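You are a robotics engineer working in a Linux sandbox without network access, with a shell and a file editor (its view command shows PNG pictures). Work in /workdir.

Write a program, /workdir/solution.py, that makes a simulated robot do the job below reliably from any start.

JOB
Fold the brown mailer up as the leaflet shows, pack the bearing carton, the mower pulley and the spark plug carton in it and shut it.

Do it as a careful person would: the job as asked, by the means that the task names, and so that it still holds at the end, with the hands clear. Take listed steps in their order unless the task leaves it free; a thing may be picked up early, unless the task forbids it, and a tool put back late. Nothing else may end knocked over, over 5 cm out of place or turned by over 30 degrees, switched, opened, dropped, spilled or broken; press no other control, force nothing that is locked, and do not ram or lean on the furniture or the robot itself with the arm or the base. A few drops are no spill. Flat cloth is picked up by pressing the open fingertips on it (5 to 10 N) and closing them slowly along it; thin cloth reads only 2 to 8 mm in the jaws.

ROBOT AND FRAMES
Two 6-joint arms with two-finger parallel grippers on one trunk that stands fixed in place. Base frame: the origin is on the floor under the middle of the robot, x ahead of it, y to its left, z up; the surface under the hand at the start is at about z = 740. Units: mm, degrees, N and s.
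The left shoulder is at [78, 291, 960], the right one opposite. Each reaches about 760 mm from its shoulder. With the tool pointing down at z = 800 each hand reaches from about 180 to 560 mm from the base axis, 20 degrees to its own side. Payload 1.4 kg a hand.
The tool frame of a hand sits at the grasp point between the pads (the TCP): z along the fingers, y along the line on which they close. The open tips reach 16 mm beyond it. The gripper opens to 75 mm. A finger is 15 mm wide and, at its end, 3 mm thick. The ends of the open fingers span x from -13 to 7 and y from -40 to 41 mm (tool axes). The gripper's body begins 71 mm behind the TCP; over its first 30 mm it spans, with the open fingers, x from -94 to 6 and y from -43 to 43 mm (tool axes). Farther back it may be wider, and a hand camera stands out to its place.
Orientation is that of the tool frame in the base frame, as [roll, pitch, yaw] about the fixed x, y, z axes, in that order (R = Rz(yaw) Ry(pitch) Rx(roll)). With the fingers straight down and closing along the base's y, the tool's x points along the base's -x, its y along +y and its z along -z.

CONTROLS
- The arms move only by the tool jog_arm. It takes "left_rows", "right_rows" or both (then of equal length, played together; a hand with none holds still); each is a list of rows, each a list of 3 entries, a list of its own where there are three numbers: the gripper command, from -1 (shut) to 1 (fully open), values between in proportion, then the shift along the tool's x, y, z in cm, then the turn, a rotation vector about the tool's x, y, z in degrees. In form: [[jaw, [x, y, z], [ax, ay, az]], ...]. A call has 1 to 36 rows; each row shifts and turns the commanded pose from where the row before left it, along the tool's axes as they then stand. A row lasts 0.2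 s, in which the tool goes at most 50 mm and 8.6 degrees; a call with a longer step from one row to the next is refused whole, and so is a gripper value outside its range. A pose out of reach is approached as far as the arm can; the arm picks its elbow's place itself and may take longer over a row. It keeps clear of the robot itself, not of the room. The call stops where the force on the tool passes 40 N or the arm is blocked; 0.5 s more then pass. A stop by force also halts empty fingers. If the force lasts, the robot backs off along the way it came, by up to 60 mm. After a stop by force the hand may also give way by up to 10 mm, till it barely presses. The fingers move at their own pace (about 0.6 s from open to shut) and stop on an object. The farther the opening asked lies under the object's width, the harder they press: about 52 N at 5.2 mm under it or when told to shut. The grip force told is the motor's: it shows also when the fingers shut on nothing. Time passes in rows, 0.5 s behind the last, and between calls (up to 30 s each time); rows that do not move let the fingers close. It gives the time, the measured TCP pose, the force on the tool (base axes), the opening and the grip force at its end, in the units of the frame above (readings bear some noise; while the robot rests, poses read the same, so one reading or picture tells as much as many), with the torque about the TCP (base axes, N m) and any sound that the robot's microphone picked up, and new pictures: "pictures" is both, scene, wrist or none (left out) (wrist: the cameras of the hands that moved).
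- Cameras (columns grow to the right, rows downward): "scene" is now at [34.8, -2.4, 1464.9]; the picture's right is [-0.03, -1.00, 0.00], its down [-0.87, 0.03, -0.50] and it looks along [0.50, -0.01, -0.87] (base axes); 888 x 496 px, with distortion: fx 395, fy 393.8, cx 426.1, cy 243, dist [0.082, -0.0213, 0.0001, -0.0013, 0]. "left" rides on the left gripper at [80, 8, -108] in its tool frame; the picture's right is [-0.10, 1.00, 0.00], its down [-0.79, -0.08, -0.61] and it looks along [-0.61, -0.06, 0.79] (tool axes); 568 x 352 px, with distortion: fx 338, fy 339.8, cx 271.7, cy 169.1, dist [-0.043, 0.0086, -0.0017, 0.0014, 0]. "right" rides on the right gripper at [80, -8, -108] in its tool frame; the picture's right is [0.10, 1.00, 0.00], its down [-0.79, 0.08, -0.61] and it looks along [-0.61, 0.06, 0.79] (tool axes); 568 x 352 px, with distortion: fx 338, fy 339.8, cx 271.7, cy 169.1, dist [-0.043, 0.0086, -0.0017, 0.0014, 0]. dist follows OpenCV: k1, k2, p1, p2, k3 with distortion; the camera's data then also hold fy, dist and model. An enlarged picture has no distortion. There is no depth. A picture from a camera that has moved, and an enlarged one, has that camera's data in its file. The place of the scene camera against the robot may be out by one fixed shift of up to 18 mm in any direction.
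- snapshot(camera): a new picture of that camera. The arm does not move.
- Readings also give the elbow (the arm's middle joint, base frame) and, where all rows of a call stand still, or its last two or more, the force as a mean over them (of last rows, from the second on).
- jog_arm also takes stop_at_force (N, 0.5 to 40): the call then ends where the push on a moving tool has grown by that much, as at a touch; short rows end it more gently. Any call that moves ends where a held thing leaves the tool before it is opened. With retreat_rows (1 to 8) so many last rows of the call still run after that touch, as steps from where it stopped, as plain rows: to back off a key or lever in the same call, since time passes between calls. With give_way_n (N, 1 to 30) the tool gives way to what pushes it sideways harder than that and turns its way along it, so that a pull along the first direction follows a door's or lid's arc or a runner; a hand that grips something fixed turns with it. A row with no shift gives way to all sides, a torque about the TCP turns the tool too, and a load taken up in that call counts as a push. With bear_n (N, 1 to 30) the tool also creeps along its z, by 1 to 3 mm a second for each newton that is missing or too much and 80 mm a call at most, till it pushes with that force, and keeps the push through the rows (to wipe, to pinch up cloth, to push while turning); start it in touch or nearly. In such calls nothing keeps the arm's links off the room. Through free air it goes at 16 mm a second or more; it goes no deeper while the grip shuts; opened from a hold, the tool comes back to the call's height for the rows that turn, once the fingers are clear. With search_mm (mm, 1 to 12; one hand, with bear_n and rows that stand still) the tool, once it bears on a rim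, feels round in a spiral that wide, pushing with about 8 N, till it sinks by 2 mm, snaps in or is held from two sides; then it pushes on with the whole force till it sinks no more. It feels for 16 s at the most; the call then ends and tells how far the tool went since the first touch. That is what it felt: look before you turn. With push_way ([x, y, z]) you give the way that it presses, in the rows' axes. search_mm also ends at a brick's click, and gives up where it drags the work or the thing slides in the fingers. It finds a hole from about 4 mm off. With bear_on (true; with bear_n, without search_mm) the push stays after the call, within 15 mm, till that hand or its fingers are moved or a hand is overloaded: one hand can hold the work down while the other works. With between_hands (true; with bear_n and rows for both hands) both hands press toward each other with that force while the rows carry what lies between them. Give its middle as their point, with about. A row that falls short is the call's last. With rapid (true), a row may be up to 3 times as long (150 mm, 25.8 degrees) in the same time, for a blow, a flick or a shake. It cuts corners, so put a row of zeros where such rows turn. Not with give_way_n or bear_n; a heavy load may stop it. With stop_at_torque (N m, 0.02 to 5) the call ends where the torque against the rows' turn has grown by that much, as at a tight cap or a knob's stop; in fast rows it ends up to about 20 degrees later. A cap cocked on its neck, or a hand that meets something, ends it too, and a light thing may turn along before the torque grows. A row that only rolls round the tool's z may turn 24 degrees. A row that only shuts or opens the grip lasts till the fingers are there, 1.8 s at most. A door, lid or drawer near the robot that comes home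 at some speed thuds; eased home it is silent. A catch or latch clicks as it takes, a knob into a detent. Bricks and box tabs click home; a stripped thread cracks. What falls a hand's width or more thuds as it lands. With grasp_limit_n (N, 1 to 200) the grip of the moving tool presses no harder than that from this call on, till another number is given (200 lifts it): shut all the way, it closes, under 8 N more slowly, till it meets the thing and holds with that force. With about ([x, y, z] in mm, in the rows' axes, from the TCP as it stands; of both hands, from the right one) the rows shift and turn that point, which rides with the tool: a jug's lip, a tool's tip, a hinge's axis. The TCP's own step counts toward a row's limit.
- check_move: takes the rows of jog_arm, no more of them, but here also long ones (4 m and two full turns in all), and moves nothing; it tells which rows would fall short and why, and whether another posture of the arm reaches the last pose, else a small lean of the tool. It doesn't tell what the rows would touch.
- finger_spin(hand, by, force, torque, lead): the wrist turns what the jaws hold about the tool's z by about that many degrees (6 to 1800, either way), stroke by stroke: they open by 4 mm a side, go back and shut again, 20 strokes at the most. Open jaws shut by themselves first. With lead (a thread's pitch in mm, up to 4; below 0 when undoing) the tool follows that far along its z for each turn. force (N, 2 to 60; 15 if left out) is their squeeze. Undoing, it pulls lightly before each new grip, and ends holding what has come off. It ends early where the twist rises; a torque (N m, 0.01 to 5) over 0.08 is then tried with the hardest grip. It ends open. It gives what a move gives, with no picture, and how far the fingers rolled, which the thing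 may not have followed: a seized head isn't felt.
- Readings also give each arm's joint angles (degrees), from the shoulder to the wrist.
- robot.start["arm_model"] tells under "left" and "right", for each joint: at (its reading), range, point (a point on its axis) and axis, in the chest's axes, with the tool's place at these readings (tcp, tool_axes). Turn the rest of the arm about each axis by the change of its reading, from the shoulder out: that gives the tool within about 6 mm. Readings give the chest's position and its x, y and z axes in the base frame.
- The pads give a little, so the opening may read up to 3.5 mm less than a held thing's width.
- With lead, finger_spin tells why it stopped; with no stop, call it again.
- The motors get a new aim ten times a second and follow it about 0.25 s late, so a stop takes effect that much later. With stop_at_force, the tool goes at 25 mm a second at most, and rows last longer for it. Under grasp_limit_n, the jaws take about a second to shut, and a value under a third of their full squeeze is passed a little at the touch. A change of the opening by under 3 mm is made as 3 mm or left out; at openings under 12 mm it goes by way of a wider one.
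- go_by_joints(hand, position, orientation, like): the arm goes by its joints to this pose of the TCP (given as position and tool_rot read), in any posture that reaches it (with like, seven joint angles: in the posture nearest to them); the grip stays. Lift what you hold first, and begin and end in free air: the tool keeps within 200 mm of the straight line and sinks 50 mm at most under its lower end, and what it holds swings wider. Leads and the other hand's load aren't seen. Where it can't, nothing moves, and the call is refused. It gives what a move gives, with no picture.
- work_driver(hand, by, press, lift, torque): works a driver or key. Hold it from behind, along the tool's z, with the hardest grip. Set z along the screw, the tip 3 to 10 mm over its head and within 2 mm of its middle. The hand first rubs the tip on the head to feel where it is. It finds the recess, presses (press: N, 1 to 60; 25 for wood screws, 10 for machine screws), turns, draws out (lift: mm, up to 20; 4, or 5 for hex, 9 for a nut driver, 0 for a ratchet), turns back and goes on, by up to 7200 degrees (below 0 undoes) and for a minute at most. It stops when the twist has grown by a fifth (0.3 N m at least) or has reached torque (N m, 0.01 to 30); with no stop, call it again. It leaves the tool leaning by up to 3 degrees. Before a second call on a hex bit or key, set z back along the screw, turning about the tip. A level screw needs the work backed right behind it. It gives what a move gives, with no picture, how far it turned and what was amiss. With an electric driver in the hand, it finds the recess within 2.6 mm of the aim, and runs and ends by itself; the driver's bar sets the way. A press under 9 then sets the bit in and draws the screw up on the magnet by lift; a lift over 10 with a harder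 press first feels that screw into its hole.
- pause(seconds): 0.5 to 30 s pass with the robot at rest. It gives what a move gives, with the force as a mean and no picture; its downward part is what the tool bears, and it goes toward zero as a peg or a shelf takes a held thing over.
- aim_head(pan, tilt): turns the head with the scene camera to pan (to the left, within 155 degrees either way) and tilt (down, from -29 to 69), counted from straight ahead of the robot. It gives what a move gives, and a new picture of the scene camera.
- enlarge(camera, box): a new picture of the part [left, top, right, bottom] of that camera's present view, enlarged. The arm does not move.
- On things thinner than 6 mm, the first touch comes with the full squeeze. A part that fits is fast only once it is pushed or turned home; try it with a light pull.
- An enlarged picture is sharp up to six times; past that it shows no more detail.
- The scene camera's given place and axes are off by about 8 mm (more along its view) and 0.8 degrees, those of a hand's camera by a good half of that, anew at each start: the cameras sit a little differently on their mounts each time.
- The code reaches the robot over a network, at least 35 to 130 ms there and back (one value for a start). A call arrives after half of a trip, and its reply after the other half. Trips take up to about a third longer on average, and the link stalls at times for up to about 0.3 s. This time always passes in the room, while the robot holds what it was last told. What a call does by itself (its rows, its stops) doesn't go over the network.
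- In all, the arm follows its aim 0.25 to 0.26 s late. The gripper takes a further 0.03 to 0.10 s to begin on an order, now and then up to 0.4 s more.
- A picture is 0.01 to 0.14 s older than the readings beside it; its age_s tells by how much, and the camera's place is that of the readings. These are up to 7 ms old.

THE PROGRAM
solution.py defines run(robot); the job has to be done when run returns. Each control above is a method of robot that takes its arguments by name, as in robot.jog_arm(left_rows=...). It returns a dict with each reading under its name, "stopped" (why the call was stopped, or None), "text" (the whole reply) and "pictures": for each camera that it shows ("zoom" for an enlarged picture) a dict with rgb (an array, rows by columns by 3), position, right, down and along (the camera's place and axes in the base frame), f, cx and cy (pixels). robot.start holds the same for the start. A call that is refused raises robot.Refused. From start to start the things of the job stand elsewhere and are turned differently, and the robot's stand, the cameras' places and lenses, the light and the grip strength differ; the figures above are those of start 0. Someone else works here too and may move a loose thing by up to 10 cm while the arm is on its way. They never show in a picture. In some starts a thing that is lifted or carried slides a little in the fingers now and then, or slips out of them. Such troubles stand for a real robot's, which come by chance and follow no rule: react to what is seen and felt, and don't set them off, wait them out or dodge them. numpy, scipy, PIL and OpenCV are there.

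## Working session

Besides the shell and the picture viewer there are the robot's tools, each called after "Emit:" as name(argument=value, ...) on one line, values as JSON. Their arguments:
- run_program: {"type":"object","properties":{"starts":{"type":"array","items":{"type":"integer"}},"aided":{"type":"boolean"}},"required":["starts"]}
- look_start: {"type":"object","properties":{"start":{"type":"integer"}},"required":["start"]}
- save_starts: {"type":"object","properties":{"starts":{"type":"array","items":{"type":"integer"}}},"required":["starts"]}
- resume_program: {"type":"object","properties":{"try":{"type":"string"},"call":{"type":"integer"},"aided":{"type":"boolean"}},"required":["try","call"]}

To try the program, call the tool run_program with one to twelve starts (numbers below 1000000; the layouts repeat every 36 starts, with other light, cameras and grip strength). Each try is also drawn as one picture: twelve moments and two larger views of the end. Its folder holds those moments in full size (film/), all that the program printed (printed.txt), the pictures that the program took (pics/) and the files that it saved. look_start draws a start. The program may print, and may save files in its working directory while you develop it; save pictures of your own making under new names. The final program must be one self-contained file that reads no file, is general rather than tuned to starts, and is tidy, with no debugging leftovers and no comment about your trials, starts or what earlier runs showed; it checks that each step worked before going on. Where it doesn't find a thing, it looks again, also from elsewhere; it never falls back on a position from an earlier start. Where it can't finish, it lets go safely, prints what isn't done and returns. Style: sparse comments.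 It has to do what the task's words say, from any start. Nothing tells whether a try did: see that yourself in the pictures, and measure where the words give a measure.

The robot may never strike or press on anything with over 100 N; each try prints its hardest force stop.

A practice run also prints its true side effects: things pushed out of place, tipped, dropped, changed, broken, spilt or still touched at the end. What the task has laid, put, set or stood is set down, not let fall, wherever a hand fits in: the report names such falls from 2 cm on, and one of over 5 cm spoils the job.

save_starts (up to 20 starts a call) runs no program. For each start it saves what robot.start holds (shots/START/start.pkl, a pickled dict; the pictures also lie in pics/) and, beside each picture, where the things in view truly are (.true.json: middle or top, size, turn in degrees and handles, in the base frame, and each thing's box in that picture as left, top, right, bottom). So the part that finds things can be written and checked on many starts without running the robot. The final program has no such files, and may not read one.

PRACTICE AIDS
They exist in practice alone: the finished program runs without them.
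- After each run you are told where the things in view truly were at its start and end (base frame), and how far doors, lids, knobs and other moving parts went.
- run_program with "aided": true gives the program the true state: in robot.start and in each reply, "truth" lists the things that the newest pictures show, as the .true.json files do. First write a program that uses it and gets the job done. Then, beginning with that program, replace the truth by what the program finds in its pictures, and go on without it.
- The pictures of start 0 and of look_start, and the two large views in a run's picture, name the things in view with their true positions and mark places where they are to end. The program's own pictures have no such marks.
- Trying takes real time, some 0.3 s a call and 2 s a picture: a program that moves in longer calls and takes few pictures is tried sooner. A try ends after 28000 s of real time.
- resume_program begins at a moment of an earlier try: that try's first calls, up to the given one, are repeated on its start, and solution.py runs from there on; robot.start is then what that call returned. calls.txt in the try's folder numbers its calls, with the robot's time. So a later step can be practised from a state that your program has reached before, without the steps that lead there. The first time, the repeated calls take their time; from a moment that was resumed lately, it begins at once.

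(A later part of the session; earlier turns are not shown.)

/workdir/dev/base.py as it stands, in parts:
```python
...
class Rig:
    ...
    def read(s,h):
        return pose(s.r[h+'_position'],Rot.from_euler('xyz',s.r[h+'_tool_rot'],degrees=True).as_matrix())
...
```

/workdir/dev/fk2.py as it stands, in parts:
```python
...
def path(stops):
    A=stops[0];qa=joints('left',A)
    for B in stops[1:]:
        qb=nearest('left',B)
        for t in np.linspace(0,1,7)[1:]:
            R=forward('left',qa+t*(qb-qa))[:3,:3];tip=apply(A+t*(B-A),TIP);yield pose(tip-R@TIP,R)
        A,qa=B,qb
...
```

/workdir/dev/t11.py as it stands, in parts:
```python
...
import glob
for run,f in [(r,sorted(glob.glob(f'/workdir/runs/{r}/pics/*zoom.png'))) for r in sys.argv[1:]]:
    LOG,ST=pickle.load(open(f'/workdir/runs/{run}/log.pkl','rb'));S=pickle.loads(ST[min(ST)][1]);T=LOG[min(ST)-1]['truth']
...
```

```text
truly, parts that move: brown mailer front wall turns from 90 (shut) to 0 (open) degrees: 0 at the start, -2.9 to 150.3 on the way, 89.2 at the end; brown mailer right front ear turns from 90 (shut) to 0 (open) degrees: -0 at the start, -33.4 to 150.6 on the way, 89.6 at the end; brown mailer left back ear turns from 90 (shut) to 0 (open) degrees: 0 at the start, -32 to 146.2 on the way, 89.6 at the end; brown mailer left outer wall turns from 90 (shut) to 0 (open) degrees: 0 at the start, -2.9 to 90.4 on the way, 89.6 at the end; brown mailer right outer wall turns from 90 (shut) to 0 (open) degrees: 0 at the start, -9.3 to 90.4 on the way, 89.6 at the end; brown mailer left wall top turns from 90 (shut) to 0 (open) degrees: 0 at the start, -0.1 to 99.7 on the way, 91.6 at the end; brown mailer left inner wall turns from 90 (shut) to 0 (open) degrees: 0 at the start, 0 to 109.6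 on the way, 87.7 at the end; brown mailer right wall top turns from 90 (shut) to 0 (open) degrees: 0 at the start, -0.1 to 99.5 on the way, 90.6 at the end
The mailer is folded, packed and shut.

start 32: the program ran to its end; ended at 1030 s after 556 calls; force stops 0; side effects: none; picture: runs/101_start32/film.png
truly, at the start (base frame, mm): brown mailer middle [403.0, -29.0, 741.0], turned -77.0 degrees; bearing carton middle [414.0, 387.0, 748.0], turned 11.0 degrees; brown mailer inside top [406.0, -28.0, 743.0], turned -77.0 degrees; mower pulley middle [410.0, -357.0, 748.0], turned -169.0 degrees; spark plug carton middle [542.0, 256.0, 749.0], turned 131.0 degrees; brown mailer front wall middle [305.0, -52.0, 741.0], turned to 0.0 degrees (shut 90.0, open 0.0); brown mailer right front ear middle [337.0, -183.0, 741.0], turned to -0.0 degrees (shut 90.0, open 0.0); brown mailer right outer wall middle [434.0, -168.0, 741.0], turned to 0.0 degrees (shut 90.0, open 0.0); brown mailer left front ear middle [276.0, 80.0, 741.0], turned to -0.0 degrees (shut 90.0, open 0.0); brown mailer right wall top middle [443.0, -204.0, 741.0], turned to 0.0 degrees (shut 90.0, open 0.0); brown mailer back wall middle [500.0, -7.0, 741.0], turned to -0.0 degrees (shut 90.0, open 0.0); brown mailer left outer wall middle [371.0, 109.0, 741.0], turned to 0.0 degrees (shut 90.0, open 0.0); brown mailer right inner wall middle [451.0, -239.0, 741.0], turned to 0.0 degrees (shut 90.0, open 0.0); brown mailer right back ear middle [529.0, -139.0, 741.0], turned to 0.0 degrees (shut 90.0, open 0.0); brown mailer left wall top middle [362.0, 145.0, 741.0], turned to 0.0 degrees (shut 90.0, open 0.0); brown mailer left back ear middle [468.0, 124.0, 741.0],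 turned to 0.0 degrees (shut 90.0, open 0.0)
truly, at the end (base frame, mm): brown mailer middle [405.0, -1.0, 741.0], turned -81.0 degrees; bearing carton middle [399.0, 44.0, 751.0], turned -81.0 degrees; brown mailer left wall top middle [389.0, 102.0, 808.0], turned to 93.5 degrees (shut 90.0, open 0.0); brown mailer right wall top middle [421.0, -105.0, 808.0], turned to 92.2 degrees (shut 90.0, open 0.0); brown mailer left outer wall middle [388.0, 106.0, 775.0], turned to 89.6 degrees (shut 90.0, open 0.0); brown mailer right front ear middle [385.0, -111.0, 774.0], turned to 89.6 degrees (shut 90.0, open 0.0); brown mailer left front ear middle [352.0, 97.0, 774.0], turned to 89.6 degrees (shut 90.0, open 0.0); brown mailer left inner wall middle [389.0, 99.0, 775.0], turned to 85.9 degrees (shut 90.0, open 0.0); brown mailer right outer wall middle [422.0, -109.0, 775.0], turned to 89.6 degrees (shut 90.0, open 0.0); brown mailer left lid wing middle [391.0, 89.0, 782.0], turned to 103.2 degrees (shut 90.0, open 0.0); brown mailer right inner wall middle [421.0, -102.0, 775.0], turned to 87.2 degrees (shut 90.0, open 0.0); brown mailer right lid wing middle [419.0, -92.0, 782.0], turned to 102.7 degrees (shut 90.0, open 0.0); brown mailer lid middle [405.0, -1.0, 806.0], turned to 90.9 degrees (shut 90.0, open 0.0); brown mailer front wall middle [339.0, -12.0, 775.0], turned to 89.2 degrees (shut 90.0, open 0.0); brown mailer tuck flap middle [342.0, -11.0, 774.0], turned to 88.7 degrees (shut 90.0, open 0.0); brown mailer back wall middle [470.0, 9.0, 775.0], turned to 91.1 degrees (shut 90.0, open 0.0)
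truly, parts that move: brown mailer front wall turns from 90 (shut) to 0 (open) degrees: 0 at the start, -2.3 to 150.5 on the way, 89.2 at the end; brown mailer right front ear turns from 90 (shut) to 0 (open) degrees: -0 at the start, -35.5 to 150.3 on the way, 89.6 at the end; brown mailer right outer wall turns from 90 (shut) to 0 (open) degrees: 0 at the start, -3.8 to 90.4 on the way, 89.6 at the end; brown mailer left front ear turns from 90 (shut) to 0 (open) degrees: -0 at the start, -31.8 to 150.9 on the way, 89.6 at the end; brown mailer right wall top turns from 90 (shut) to 0 (open) degrees: 0 at the start, -0.1 to 99.7 on the way, 92.2 at the end; brown mailer back wall turns from 90 (shut) to 0 (open) degrees: -0 at the start, -1.3 to 127 on the way, 91.1 at the end; brown mailer left outer wall turns from 90 (shut) to 0 (open) degrees: 0 at the start, -0.3 to 90.4 on the way, 89.6 at the end; brown mailer right inner wall turns from 90 (shut) to 0 (open) degrees: 0 at the start, 0 to 108.2 on the way, 87.2 at the end
The mailer is folded, packed and shut.

start 33: the program ran to its end; ended at 1084 s after 600 calls; force stops 0; side effects: none; picture: runs/101_start33/film.png
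truly, at the start (base frame, mm): brown mailer middle [400.0, 113.0, 741.0], turned -83.0 degrees; bearing carton middle [399.0, 438.0, 748.0], turned -24.0 degrees; brown mailer inside top [404.0, 113.0, 743.0], turned -83.0 degrees; mower pulley middle [497.0, -239.0, 748.0], turned 100.0 degrees; spark plug carton middle [522.0, 463.0, 749.0], turned 154.0 degrees; brown mailer left wall top middle [379.0, 290.0, 741.0], turned to 0.0 degrees (shut 90.0, open 0.0); brown mailer left inner wall middle [374.0, 326.0, 741.0], turned to 0.0 degrees (shut 90.0, open 0.0); brown mailer left outer wall middle [383.0, 253.0, 741.0], turned to 0.0 degrees (shut 90.0, open 0.0); brown mailer right front ear middle [319.0, -33.0, 741.0], turned to -0.0 degrees (shut 90.0, open 0.0); brown mailer left front ear middle [286.0, 235.0, 741.0], turned to -0.0 degrees (shut 90.0, open 0.0); brown mailer front wall middle [301.0, 100.0, 741.0], turned to 0.0 degrees (shut 90.0, open 0.0); brown mailer left back ear middle [482.0, 258.0, 741.0], turned to 0.0 degrees (shut 90.0, open 0.0); brown mailer right outer wall middle [418.0, -28.0, 741.0], turned to 0.0 degrees (shut 90.0, open 0.0); brown mailer right wall top middle [422.0, -65.0, 741.0], turned to 0.0 degrees (shut 90.0, open 0.0); brown mailer right inner wall middle [426.0, -101.0, 741.0], turned to 0.0 degrees (shut 90.0, open 0.0); brown mailer back wall middle [500.0, 125.0, 741.0], turned to -0.0 degrees (shut 90.0, open 0.0)
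truly, at the end (base frame, mm): brown mailer middle [406.0, -4.0, 741.0], turned -78.0 degrees; bearing carton middle [397.0, 40.0, 751.0], turned -78.0 degrees; brown mailer left wall top middle [385.0, 99.0, 809.0], turned to 87.8 degrees (shut 90.0, open 0.0); brown mailer left outer wall middle [384.0, 102.0, 775.0], turned to 89.6 degrees (shut 90.0, open 0.0); brown mailer left inner wall middle [386.0, 95.0, 776.0], turned to 91.6 degrees (shut 90.0, open 0.0); brown mailer left front ear middle [349.0, 91.0, 774.0], turned to 89.6 degrees (shut 90.0, open 0.0); brown mailer right wall top middle [428.0, -107.0, 808.0], turned to 92.6 degrees (shut 90.0, open 0.0); brown mailer left lid wing middle [388.0, 85.0, 782.0], turned to 103.2 degrees (shut 90.0, open 0.0); brown mailer right front ear middle [391.0, -115.0, 774.0], turned to 89.6 degrees (shut 90.0, open 0.0); brown mailer right outer wall middle [428.0, -111.0, 775.0], turned to 89.6 degrees (shut 90.0, open 0.0); brown mailer right inner wall middle [427.0, -104.0, 775.0], turned to 86.7 degrees (shut 90.0, open 0.0); brown mailer right lid wing middle [425.0, -94.0, 782.0], turned to 102.7 degrees (shut 90.0, open 0.0); brown mailer lid middle [406.0, -4.0, 806.0], turned to 90.9 degrees (shut 90.0, open 0.0); brown mailer front wall middle [341.0, -18.0, 775.0], turned to 89.2 degrees (shut 90.0, open 0.0); brown mailer tuck flap middle [344.0, -17.0, 774.0], turned to 88.7 degrees (shut 90.0, open 0.0); brown mailer back wall middle [471.0, 9.0, 775.0], turned to 91.1 degrees (shut 90.0, open 0.0)
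truly, parts that move: brown mailer left wall top turns from 90 (shut) to 0 (open) degrees: 0 at the start, -0.2 to 99.8 on the way, 87.8 at the end; brown mailer left inner wall turns from 90 (shut) to 0 (open) degrees: 0 at the start, -0.1 to 110.3 on the way, 91.6 at the end; brown mailer left outer wall turns from 90 (shut) to 0 (open) degrees: 0 at the start, -4.2 to 90.4 on the way, 89.6 at the end; brown mailer right front ear turns from 90 (shut) to 0 (open) degrees: -0 at the start, -33.7 to 150.8 on the way, 89.6 at the end; brown mailer left front ear turns from 90 (shut) to 0 (open) degrees: -0 at the start, -32.4 to 151.2 on the way, 89.6 at the end; brown mailer front wall turns from 90 (shut) to 0 (open) degrees: 0 at the start, -0.6 to 150.5 on the way, 89.2 at the end; brown mailer left back ear turns from 90 (shut) to 0 (open) degrees: 0 at the start, -32.8 to 146.2 on the way, 89.6 at the end; brown mailer right outer wall turns from 90 (shut) to 0 (open) degrees: 0 at the start, -0.2 to 90.4 on the way, 89.6 at the end
The mailer is folded, packed and shut.

start 34: the program ran to its end; ended at 1114 s after 601 calls; force stops 0; side effects: none; picture: runs/101_start34/film.png
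truly, at the start (base frame, mm): brown mailer middle [354.0, -4.0, 741.0], turned -85.0 degrees; bearing carton middle [616.0, 175.0, 748.0], turned -112.0 degrees; brown mailer inside top [358.0, -4.0, 743.0], turned -85.0 degrees; mower pulley middle [401.0, -329.0, 748.0], turned 120.0 degrees; spark plug carton middle [511.0, 242.0, 749.0], turned -116.0 degrees; brown mailer right front ear middle [268.0, -148.0, 742.0], turned to -0.0 degrees (shut 90.0, open 0.0); brown mailer right outer wall middle [367.0, -146.0, 741.0], turned to -0.0 degrees (shut 90.0, open 0.0); brown mailer left wall top middle [337.0, 174.0, 741.0], turned to 0.0 degrees (shut 90.0, open 0.0); brown mailer left inner wall middle [334.0, 210.0, 741.0], turned to 0.0 degrees (shut 90.0, open 0.0); brown mailer left outer wall middle [341.0, 137.0, 741.0], turned to -0.0 degrees (shut 90.0, open 0.0); brown mailer right wall top middle [370.0, -182.0, 741.0], turned to 0.0 degrees (shut 90.0, open 0.0); brown mailer left front ear middle [243.0, 121.0, 741.0], turned to -0.0 degrees (shut 90.0, open 0.0); brown mailer front wall middle [254.0, -13.0, 742.0], turned to 0.0 degrees (shut 90.0, open 0.0); brown mailer right inner wall middle [373.0, -219.0, 741.0], turned to 0.0 degrees (shut 90.0, open 0.0); brown mailer right back ear middle [464.0, -130.0, 741.0], turned to -0.0 degrees (shut 90.0, open 0.0); brown mailer left back ear middle [440.0, 139.0, 741.0], turned to 0.0 degrees (shut 90.0, open 0.0)
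truly, at the end (base frame, mm): brown mailer middle [408.0, -13.0, 741.0], turned -74.0 degrees; bearing carton middle [400.0, 35.0, 751.0], turned -164.0 degrees; brown mailer left wall top middle [379.0, 88.0, 808.0], turned to 92.0 degrees (shut 90.0, open 0.0); brown mailer left outer wall middle [378.0, 91.0, 775.0], turned to 89.6 degrees (shut 90.0, open 0.0); brown mailer left inner wall middle [380.0, 84.0, 775.0], turned to 87.4 degrees (shut 90.0, open 0.0); brown mailer right front ear middle [401.0, -125.0, 774.0], turned to 89.6 degrees (shut 90.0, open 0.0); brown mailer right wall top middle [437.0, -115.0, 808.0], turned to 93.6 degrees (shut 90.0, open 0.0); brown mailer left lid wing middle [383.0, 74.0, 782.0], turned to 103.2 degrees (shut 90.0, open 0.0); brown mailer left front ear middle [344.0, 78.0, 774.0], turned to 89.6 degrees (shut 90.0, open 0.0); brown mailer right outer wall middle [438.0, -118.0, 775.0], turned to 89.6 degrees (shut 90.0, open 0.0); brown mailer right inner wall middle [436.0, -111.0, 775.0], turned to 85.8 degrees (shut 90.0, open 0.0); brown mailer right lid wing middle [433.0, -101.0, 782.0], turned to 103.1 degrees (shut 90.0, open 0.0); brown mailer front wall middle [343.0, -32.0, 775.0], turned to 89.2 degrees (shut 90.0, open 0.0); brown mailer tuck flap middle [346.0, -31.0, 774.0], turned to 88.7 degrees (shut 90.0, open 0.0); brown mailer lid middle [408.0, -13.0, 806.0], turned to 90.9 degrees (shut 90.0, open 0.0); brown mailer back wall middle [471.0, 5.0, 775.0], turned to 91.1 degrees (shut 90.0, open 0.0)
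truly, parts that move: brown mailer right front ear turns from 90 (shut) to 0 (open) degrees: -0 at the start, -33.7 to 151.1 on the way, 89.6 at the end; brown mailer right outer wall turns from 90 (shut) to 0 (open) degrees: -0 at the start, -3.2 to 90.4 on the way, 89.6 at the end; brown mailer left wall top turns from 90 (shut) to 0 (open) degrees: 0 at the start, -0.4 to 99.5 on the way, 92 at the end; brown mailer left inner wall turns from 90 (shut) to 0 (open) degrees: 0 at the start, -0.3 to 110.4 on the way, 87.4 at the end; brown mailer left outer wall turns from 90 (shut) to 0 (open) degrees: -0 at the start, -5.3 to 90.4 on the way, 89.6 at the end; brown mailer right wall top turns from 90 (shut) to 0 (open) degrees: 0 at the start, -0.1 to 99.3 on the way, 93.6 at the end; brown mailer left front ear turns from 90 (shut) to 0 (open) degrees: -0 at the start, -33.3 to 151.3 on the way, 89.6 at the end; brown mailer front wall turns from 90 (shut) to 0 (open) degrees: 0 at the start, -2.6 to 150.6 on the way, 89.2 at the end
The mailer is folded, packed and shut.

start 35: the program ran to its end; ended at 1017 s after 544 calls; force stops 0; side effects: none; picture: runs/101_start35/film.png
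truly, at the start (base frame, mm): brown mailer middle [385.0, 213.0, 741.0], turned -66.0 degrees; bearing carton middle [378.0, 500.0, 748.0], turned 28.0 degrees; brown mailer inside top [389.0, 215.0, 743.0], turned -66.0 degrees; mower pulley middle [511.0, -196.0, 748.0], turned -138.0 degrees; spark plug carton middle [453.0, 451.0, 749.0], turned 100.0 degrees; brown mailer right front ear middle [349.0, 50.0, 741.0], turned to -0.0 degrees (shut 90.0, open 0.0); brown mailer front wall middle [294.0, 173.0, 741.0], turned to 0.0 degrees (shut 90.0, open 0.0); brown mailer left front ear middle [240.0, 297.0, 741.0], turned to -0.0 degrees (shut 90.0, open 0.0); brown mailer right outer wall middle [442.0, 83.0, 741.0], turned to 0.0 degrees (shut 90.0, open 0.0); brown mailer right wall top middle [457.0, 50.0, 741.0], turned to 0.0 degrees (shut 90.0, open 0.0); brown mailer left outer wall middle [328.0, 343.0, 741.0], turned to 0.0 degrees (shut 90.0, open 0.0); brown mailer left wall top middle [313.0, 377.0, 741.0], turned to 0.0 degrees (shut 90.0, open 0.0); brown mailer right inner wall middle [472.0, 16.0, 741.0], turned to 0.0 degrees (shut 90.0, open 0.0); brown mailer left inner wall middle [299.0, 410.0, 741.0], turned to 0.0 degrees (shut 90.0, open 0.0); brown mailer left back ear middle [421.0, 377.0, 741.0], turned to 0.0 degrees (shut 90.0, open 0.0); brown mailer right back ear middle [530.0, 130.0, 741.0], turned to 0.0 degrees (shut 90.0, open 0.0)
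truly, at the end (base frame, mm): brown mailer middle [408.0, -1.0, 741.0], turned -77.0 degrees; bearing carton middle [402.0, 46.0, 751.0], turned -77.0 degrees; brown mailer left wall top middle [385.0, 102.0, 808.0], turned to 91.2 degrees (shut 90.0, open 0.0); brown mailer left outer wall middle [385.0, 105.0, 775.0], turned to 89.6 degrees (shut 90.0, open 0.0); brown mailer right wall top middle [432.0, -103.0, 808.0], turned to 91.5 degrees (shut 90.0, open 0.0); brown mailer left inner wall middle [386.0, 98.0, 775.0], turned to 88.1 degrees (shut 90.0, open 0.0); brown mailer left front ear middle [349.0, 94.0, 774.0], turned to 89.6 degrees (shut 90.0, open 0.0); brown mailer right front ear middle [396.0, -111.0, 774.0], turned to 89.6 degrees (shut 90.0, open 0.0); brown mailer left lid wing middle [388.0, 88.0, 782.0], turned to 103.2 degrees (shut 90.0, open 0.0); brown mailer right outer wall middle [432.0, -107.0, 775.0], turned to 89.6 degrees (shut 90.0, open 0.0); brown mailer right inner wall middle [431.0, -100.0, 775.0], turned to 87.9 degrees (shut 90.0, open 0.0); brown mailer right lid wing middle [428.0, -90.0, 782.0], turned to 102.7 degrees (shut 90.0, open 0.0); brown mailer lid middle [409.0, -1.0, 806.0], turned to 90.9 degrees (shut 90.0, open 0.0); brown mailer front wall middle [343.0, -15.0, 775.0], turned to 89.2 degrees (shut 90.0, open 0.0); brown mailer tuck flap middle [346.0, -15.0, 774.0], turned to 88.7 degrees (shut 90.0, open 0.0); brown mailer back wall middle [473.0, 14.0, 775.0], turned to 91.1 degrees (shut 90.0, open 0.0)
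truly, parts that move: brown mailer right front ear turns from 90 (shut) to 0 (open) degrees: -0 at the start, -33.8 to 151.2 on the way, 89.6 at the end; brown mailer front wall turns from 90 (shut) to 0 (open) degrees: 0 at the start, -2.9 to 150.7 on the way, 89.2 at the end; brown mailer left front ear turns from 90 (shut) to 0 (open) degrees: -0 at the start, -34 to 150.7 on the way, 89.6 at the end; brown mailer right outer wall turns from 90 (shut) to 0 (open) degrees: 0 at the start, 0 to 90.4 on the way, 89.6 at the end; brown mailer right wall top turns from 90 (shut) to 0 (open) degrees: 0 at the start, -0.1 to 99.5 on the way, 91.5 at the end; brown mailer left outer wall turns from 90 (shut) to 0 (open) degrees: 0 at the start, -5.6 to 90.4 on the way, 89.6 at the end; brown mailer left wall top turns from 90 (shut) to 0 (open) degrees: 0 at the start, -0.1 to 99.6 on the way, 91.2 at the end; brown mailer right inner wall turns from 90 (shut) to 0 (open) degrees: 0 at the start, 0 to 110.3 on the way, 87.9 at the end
The mailer is folded, packed and shut.
```

```bash
cd /workdir && cmp solution.py final_101.py && echo same && wc -l solution.py && ls runs | grep '^101' && ls runs/$(ls runs | grep '^101' | head -1) && ls runs/$(ls runs | grep '^101' | head -1)/pics | tail -40 && ls runs/$(ls runs | grep '^101' | head -1)/film
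```

```text
same
1614 solution.py
101_start146
101_start151
101_start154
101_start158
101_start159
101_start160
101_start161
101_start163
101_start32
101_start33
101_start34
101_start35
calls.txt
film
film.png
pics
printed.txt
solution.py
464_left.json
464_left.png
470_zoom.json
470_zoom.png
474_zoom.json
474_zoom.png
484_zoom.json
484_zoom.png
485_zoom.json
485_zoom.png
489_right.json
489_right.png
496_zoom.json
496_zoom.png
500_zoom.json
500_zoom.png
510_zoom.json
510_zoom.png
511_zoom.json
511_zoom.png
514_zoom.json
514_zoom.png
518_zoom.json
518_zoom.png
522_zoom.json
522_zoom.png
534_zoom.json
534_zoom.png
537_zoom.json
537_zoom.png
548_zoom.json
548_zoom.png
560_zoom.json
560_zoom.png
569_zoom.json
569_zoom.png
576_zoom.json
576_zoom.png
583_zoom.json
583_zoom.png
00_0s.png
01_33s.png
02_76s.png
03_114s.png
04_166s.png
05_253s.png
06_314s.png
07_440s.png
08_627s.png
09_772s.png
10_906s.png
11_1014s.png
```

```bash
cd /workdir && grep -n "open(\|np.load\|pickle\|imread\|imwrite\|truth\|aided" solution.py; echo ---; grep -n "#" solution.py | head -120; echo ---; cat dev/lib.py
```

```text
---
19:# ---------------------------------------------------------------- geometry
125:# ---------------------------------------------------------------- arm model
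202:# ---------------------------------------------------------------- motion
363:# ---------------------------------------------------------------- the mailer
364:# Its frame: u to the right, v towards the lid, w up, from the middle of its floor.
410:# ---------------------------------------------------------------- sight
438:        # Colours are told by how they differ from the green table's, whatever the light.
607:        # The leaflet and the robot are as pale as the pulley, but much larger.
667:# ---------------------------------------------------------------- poses, for the right hand in the mailer's frame
736:# ---------------------------------------------------------------- the job
790:    # ------------------------------------------------------------ looking
925:    # ------------------------------------------------------------ making room
1014:    # ------------------------------------------------------------ front and back walls
1178:    # ------------------------------------------------------------ side walls
1253:        # The tabs drag on the floor; the inner finger has to rise as it shuts, or they jam.
1318:    # ------------------------------------------------------------ packing
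1437:    # ------------------------------------------------------------ the lid
---
import pickle,sys,json
for f in('core','card','see','job'):exec(open(f'/workdir/src/{f}.py').read())
np.set_printoptions(precision=1,suppress=True,linewidth=200)
def cal(s,run='055'):
    shots,am,TRUE=pickle.load(open(f'/workdir/runs/{run}_start{s}/cal.pkl','rb'))
    for n,p,r in shots:p['rgb']=cv2.imdecode(p['rgb'],1)
    return shots,am,TRUE
def pic(f):
    p=json.load(open(f+'.json'));p['rgb']=cv2.imread(f+'.png')[:,:,::-1].copy();return p
def over(v,rings,c=(255,0,255)):
    im=v.rgb.copy()
    for r in rings:
        for p in r:
            if 0<=p[0]<im.shape[1]-1 and 0<=p[1]<im.shape[0]-1:im[int(p[1]+.5),int(p[0]+.5)]=c
    return im
def sheet(ims,cols,w=None,name='m'):
    h0,w0=ims[0].shape[:2];w=w or w0;ims=[cv2.resize(i,(w,h0*w//w0),interpolation=cv2.INTER_AREA if w<w0 else cv2.INTER_CUBIC) for i in ims]
    while len(ims)%cols:ims.append(np.zeros_like(ims[0]))
    cv2.imwrite(f'/workdir/pics/{name}.png',np.vstack([np.hstack(ims[i:i+cols]) for i in range(0,len(ims),cols)])[:,:,::-1])
def reading(r,h):return pose(r[h+'_position'],Rotation.from_euler('xyz',r[h+'_tool_rot'],degrees=True).as_matrix())
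```

```bash
cd /workdir && cat > /tmp/cs.py <<'E'
import cv2,glob,numpy as np,os
def sheet(ims,cols,w,name):
    h=int(w*0.7);out=[]
    for lab,i in ims:
        s=min(w/i.shape[1],h/i.shape[0]);j=cv2.resize(i,None,fx=s,fy=s,interpolation=cv2.INTER_AREA)
        c=np.zeros((h,w,3),np.uint8);c[:j.shape[0],:j.shape[1]]=j[:h,:w]
        cv2.putText(c,lab,(4,16),0,.55,(0,255,255),2);out.append(c)
    while len(out)%cols:out.append(np.zeros_like(out[0]))
    cv2.imwrite(name,np.vstack([np.hstack(out[i:i+cols]) for i in range(0,len(out),cols)]))
d='runs/101_start146'
fs=sorted(glob.glob(d+'/pics/*zoom.png'))[-20:]
sheet([(os.path.basename(f),cv2.imread(f)) for f in fs],5,360,'pics/chk_one.png')
E
python3 /tmp/cs.py; cat runs/101_start146/printed.txt; sed -n 1318,1440p solution.py
```

```text
The mailer is folded, packed and shut.
    # ------------------------------------------------------------ packing

    def gripping(self, name, hand):
        return self.holding([hand], 12 if name == SPARK else WIDTH[name] - 7, WIDTH[name] + 4)

    def pick(self, name, hand, T):
        """Takes a thing from the table. Returns whether the hand has it."""
        def grasp(T, turn, z):
            way = rz(turn)[:, 0]
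            return tool([*T[:2, 3], TABLE + z], way * sind(GRASP_TILT[name]) + DOWN * cosd(GRASP_TILT[name]), -way)
        eases = {a: min(25, *(ease(hand, grasp(T, a, z)) for z in (5, 70, 130)))
                 for a in yaw_of(T) + np.arange(0, 360, ALIKE[name])}
        turn = max(eases, key=lambda a: eases[a] - abs(wrap(a)) / 10)
        if eases[turn] < 4:
            things = {n: self.M @ self.locate(n) for n in SHAPES}
            self.draw_thing(name, things, lambda x, y: 5 * norm([x - 430, abs(y) - 380]))
            return False
        self.travel({hand: [grasp(T, turn, 130), grasp(T, turn, 15) @ back(70)]}, min(75, WIDTH[name] + 30))
        T = self.eye(hand, name, T)
        if T is None:
            return False
        turn += wrap((yaw_of(T) - turn) * 360 / ALIKE[name]) * ALIKE[name] / 360
        self.move({hand: grasp(T, turn, 35)}, mm=15)
        self.move({hand: grasp(T, turn, 5)}, mm=8)
        self.grip([hand], rows=6, grasp_limit_n=12)
        self.pinched = self.tip(hand)[2]
        if self.gripping(name, hand):
            self.move({hand: grasp(T, turn, 30)}, mm=12)
        return self.gripping(name, hand)

    def put(self, name, hand, side):
        """Carries a thing in low, lifts it over the wall and sets it down."""
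        first, height = 58 * side, self.pinched - TABLE + 3
        clear_of_chest = pose([max(0, 375 - self.tip(hand)[0]), 0, 0]) @ self.aim(hand)
        self.travel({hand: [clear_of_chest, self.at(hand, stowing(name, 230, -25, 35))]}, settle=False)
        if not self.gripping(name, hand):
            return
        self.look()
        way = [stowing(name, *p) for p in ((185, -15, 100), (100, -8, 100), (first, -4, 95), (first, 4, 90))]
        if not self.travel(self.both(way, [hand])):
            return self.let_go()
        if self.gripping(name, hand):
            self.look(held=True)
            self.move(self.both([stowing(name, first, 4, height + 15)], [hand]), mm=15)
            self.move(self.both([stowing(name, first, 4, height + 4)], [hand]), mm=6)
            self.set_down(name, hand, side, height)

    def set_down(self, name, hand, side, height):
        """Brings a thing along the floor into a close row with the others, which leaves room for the wings."""
        T = self.at(hand, stowing(name, 42 * side, 4, height + 4))
        self.move({hand: T}, mm=6)
        self.move({hand: pose(capped((apply(T, TIP) - self.tip(hand)) * [1, 1, 0], 8) + 6 * DOWN) @ T}, mm=4)
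        if self.gripping(name, hand):
            self.laid.add(name)
        self.grip([hand], WIDTH[name] + 8)
        self.move(self.both([stowing(name, 42 * side, 4, 90), stowing(name, 42 * side, -25, 110)], [hand]), mm=20)

    def draw_in(self, name, hand, u, v):
        """A fingertip draws a thing away from the walls while the other hand holds the mailer."""
        holder, track = other(hand), np.linspace([u, 0.8 * v, 20], [min(u, 54), 8, 20], 8)
        held = self.hold_box(holder)
        self.move({holder: self.pushing(holder, held, 10 * DOWN)}, mm=6)
        self.slide(self.both([stowing(name, *p, 0) for p in track], [hand]), 5)
        self.free_box(holder, held)
        self.park([holder])

    def shift(self, name, hand, side, T):
        """Takes a thing anew that lies at T in the mailer, but was not set down in its place."""
        u, v = T[0, 3] * (1 if hand == 'right' else -1), T[1, 3]
        turn = wrap((yaw_of(T) - 90) * 360 / ALIKE[name]) * ALIKE[name] / 360
        if name != SPARK and abs(v) > 14:
            return self.draw_in(name, hand, u, v)

        def grasp(w):
            U = sided(hand, stowing(name, u, np.clip(v, -15, 15), w, 5))
            return self.M @ about(T[:3, 3], rz(np.clip(turn, -30, 30))) @ U
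        self.travel({hand: [self.at(hand, stowing(name, u, -25, 110)), grasp(90)]}, WIDTH[name] + 16)
        self.move({hand: grasp(9)}, mm=10)
        self.grip([hand], rows=6, grasp_limit_n=12)
        height = self.tip(hand)[2] - TABLE
        self.move({hand: grasp(height + 8)}, mm=5)
        self.set_down(name, hand, side, height)

    def locate(self, name):
        """A thing's pose in the mailer's frame, be it in the mailer or on the table."""
        wall = self.sight.project(apply(self.M @ place('front', self.folds), RIMS['front'][1]))
        self.sight.clear = 1 - shadow(wall, [], self.sight.card.shape)
        T, score = spot(self.sight, name, self.M @ up(3), [45, 85])
        inside = score > (0.46 if name == PULLEY else 0.33)
        return inv(self.M) @ (trace(self.sight, name, T) if inside else self.find(name))

    def pack(self):
        """The spark plug carton goes in the middle, the others to either side of it."""
        shifts = dict.fromkeys(SHAPES, 0)
        for _ in range(24):
            self.look()
            taken = 0
            for name, (dots, _) in SHAPES.items():
                T = self.locate(name)
                inside = abs(T[0, 3]) < 100 and abs(T[1, 3]) < 65
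                placed = name in self.laid and np.abs(apply(T, dots)[:, 0]).max() <= ROOM[name]
                if not inside or not placed and shifts[name] < 6:
                    break
                taken = 0 if name == SPARK else np.sign(T[0, 3])
            else:
                return
            hand = HANDS[int(T[0, 3] > 0)]
            side = 0 if name == SPARK else -1 if taken == np.sign(T[0, 3]) else 1
            self.laid.discard(name)
            if inside:
                shifts[name] += 1
                self.shift(name, hand, abs(side), T)
            elif self.pick(name, hand, self.M @ T):
                self.put(name, hand, side)
            self.grip([hand], 75, 1, grasp_limit_n=200)
            self.travel({hand: up(max(0, TABLE + 110 - self.tip(hand)[2])) @ self.aim(hand)}, settle=False)
            self.park([hand])
        raise Failed(f'the {name} could not be packed')

    # ------------------------------------------------------------ the lid

    def fold_flap(self):
        """The left hand holds the lid while the right one creases the flap, lightly, so that it will grip the front wall."""
```

View /workdir/pics/chk_one.png

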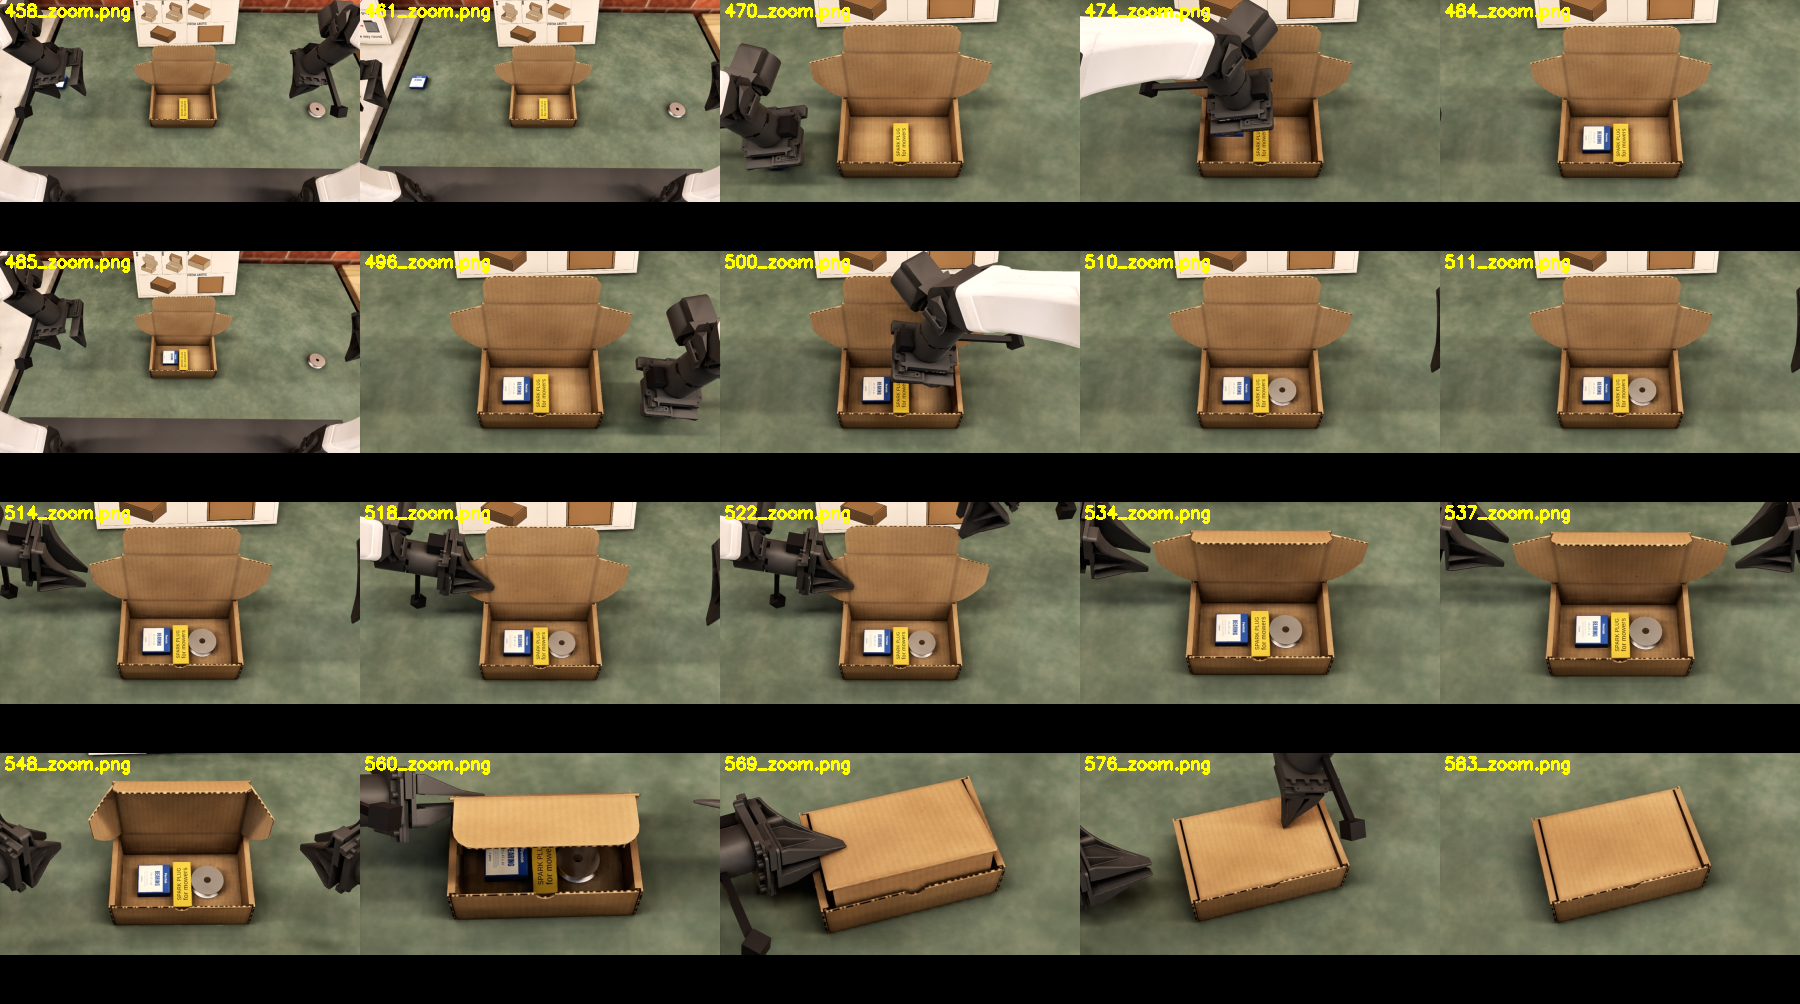

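```bash
cd /workdir && cat > /tmp/cs2.py <<'E'
exec(open('/tmp/cs.py').read().split("d='runs")[0].replace('w*0.7','w*0.57'))
a=[];b=[]
for s in (146,151,154,158,159,160,161,163,32,33,34,35):
    fs=sorted(glob.glob(f'runs/101_start{s}/pics/*zoom.png'),key=lambda f:int(os.path.basename(f).split('_')[0]))
    a.append((f'{s} '+os.path.basename(fs[-5]),cv2.imread(fs[-5])))
    b.append((f'{s} '+os.path.basename(fs[-1]),cv2.imread(fs[-1])))
sheet(a,4,450,'pics/chk_open.png');sheet(b,4,450,'pics/chk_end.png')
E
python3 /tmp/cs2.py; for d in runs/101_start*; do echo $d: $(cat $d/printed.txt); cmp $d/solution.py solution.py; done
```

```text
runs/101_start146: The mailer is folded, packed and shut.
runs/101_start151: The mailer is folded, packed and shut.
runs/101_start154: The mailer is folded, packed and shut.
runs/101_start158: The mailer is folded, packed and shut.
runs/101_start159: The mailer is folded, packed and shut.
runs/101_start160: The mailer is folded, packed and shut.
runs/101_start161: The mailer is folded, packed and shut.
runs/101_start163: The mailer is folded, packed and shut.
runs/101_start32: The mailer is folded, packed and shut.
runs/101_start33: The mailer is folded, packed and shut.
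runs/101_start34: The mailer is folded, packed and shut.
runs/101_start35: The mailer is folded, packed and shut.
```

View /workdir/pics/chk_open.png

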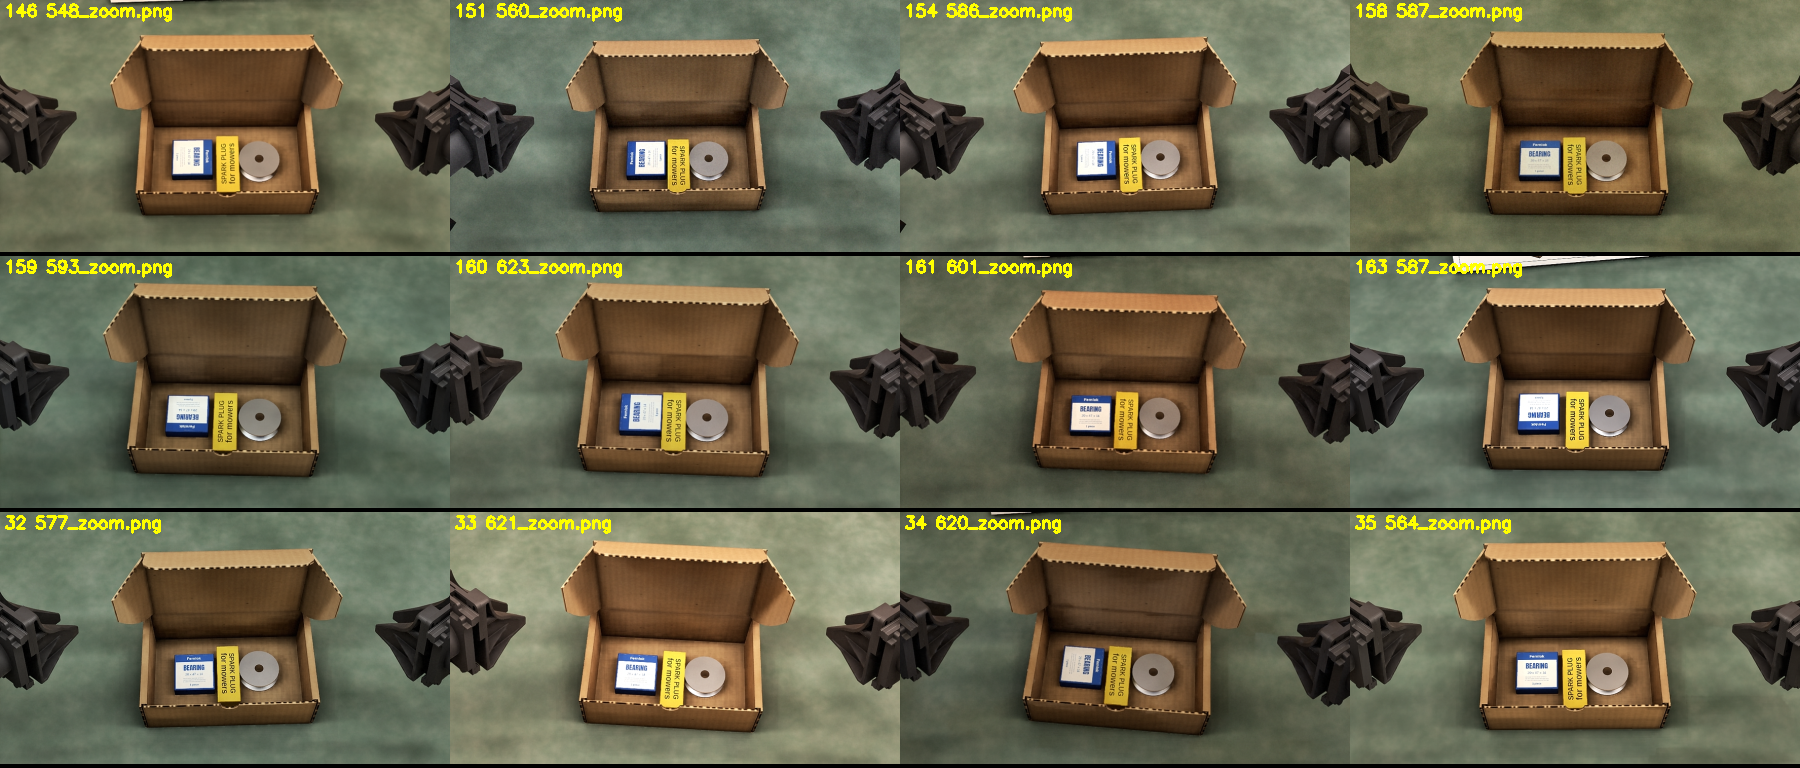

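View /workdir/pics/chk_end.png

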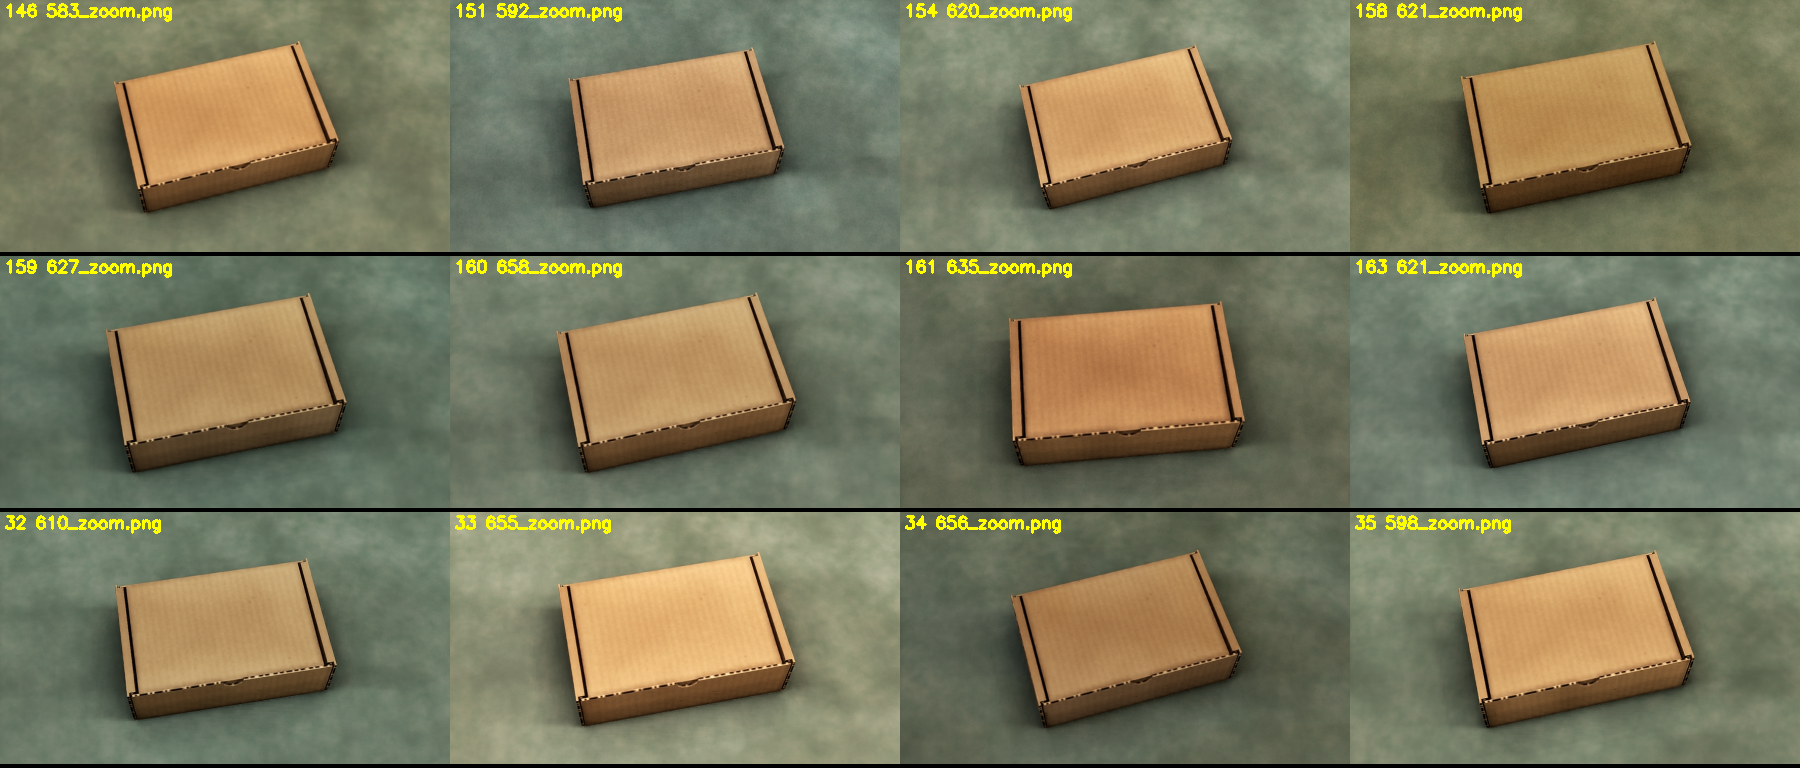

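```bash
cd /workdir && sed -n 440,490p runs/101_start146/calls.txt | cut -c1-220; for d in runs/101_start*; do echo $d $(wc -l < $d/calls.txt) limit12=$(grep -c "grasp_limit_n.\{0,4\}12" $d/calls.txt) stops=$(grep -ci "stop" $d/calls.txt); done
```

```text
440 810.0 s snapshot
441 811.5 s jog_arm
442 812.9 s jog_arm
443 816.2 s jog_arm
444 817.5 s jog_arm
445 821.1 s jog_arm
446 821.2 s enlarge
447 823.7 s jog_arm
448 824.5 s go_by_joints
449 825.4 s jog_arm
450 825.5 s enlarge
451 827.2 s jog_arm
452 828.2 s jog_arm
453 829.4 s jog_arm
454 830.4 s jog_arm
455 832.9 s jog_arm
456 834.9 s jog_arm
457 835.9 s jog_arm
458 836.8 s jog_arm
459 840.2 s jog_arm
460 840.3 s enlarge
461 840.8 s enlarge
462 845.5 s jog_arm
463 846.4 s jog_arm
464 846.5 s enlarge
465 848.6 s jog_arm
466 850.2 s jog_arm
467 851.5 s jog_arm
468 851.6 s enlarge
469 857.1 s jog_arm
470 858.0 s jog_arm
471 858.1 s enlarge
472 860.0 s jog_arm
473 861.6 s jog_arm
474 867.3 s jog_arm
475 872.9 s pause
476 875.8 s jog_arm
477 877.6 s jog_arm
478 879.2 s jog_arm
479 885.1 s jog_arm
480 886.7 s jog_arm
481 888.1 s jog_arm
482 890.0 s jog_arm
483 890.1 s enlarge
484 894.9 s jog_arm
485 895.9 s jog_arm
486 896.0 s enlarge
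487 897.5 s jog_arm
488 899.1 s jog_arm
489 900.7 s jog_arm
490 906.4 s jog_arm
runs/101_start146 529 limit12=0 stops=0
runs/101_start151 540 limit12=0 stops=0
runs/101_start154 565 limit12=0 stops=0
runs/101_start158 567 limit12=0 stops=0
runs/101_start159 574 limit12=0 stops=0
runs/101_start160 603 limit12=0 stops=0
runs/101_start161 580 limit12=0 stops=0
runs/101_start163 566 limit12=0 stops=0
runs/101_start32 556 limit12=0 stops=0
runs/101_start33 600 limit12=0 stops=0
runs/101_start34 601 limit12=0 stops=0
runs/101_start35 544 limit12=0 stops=0
```

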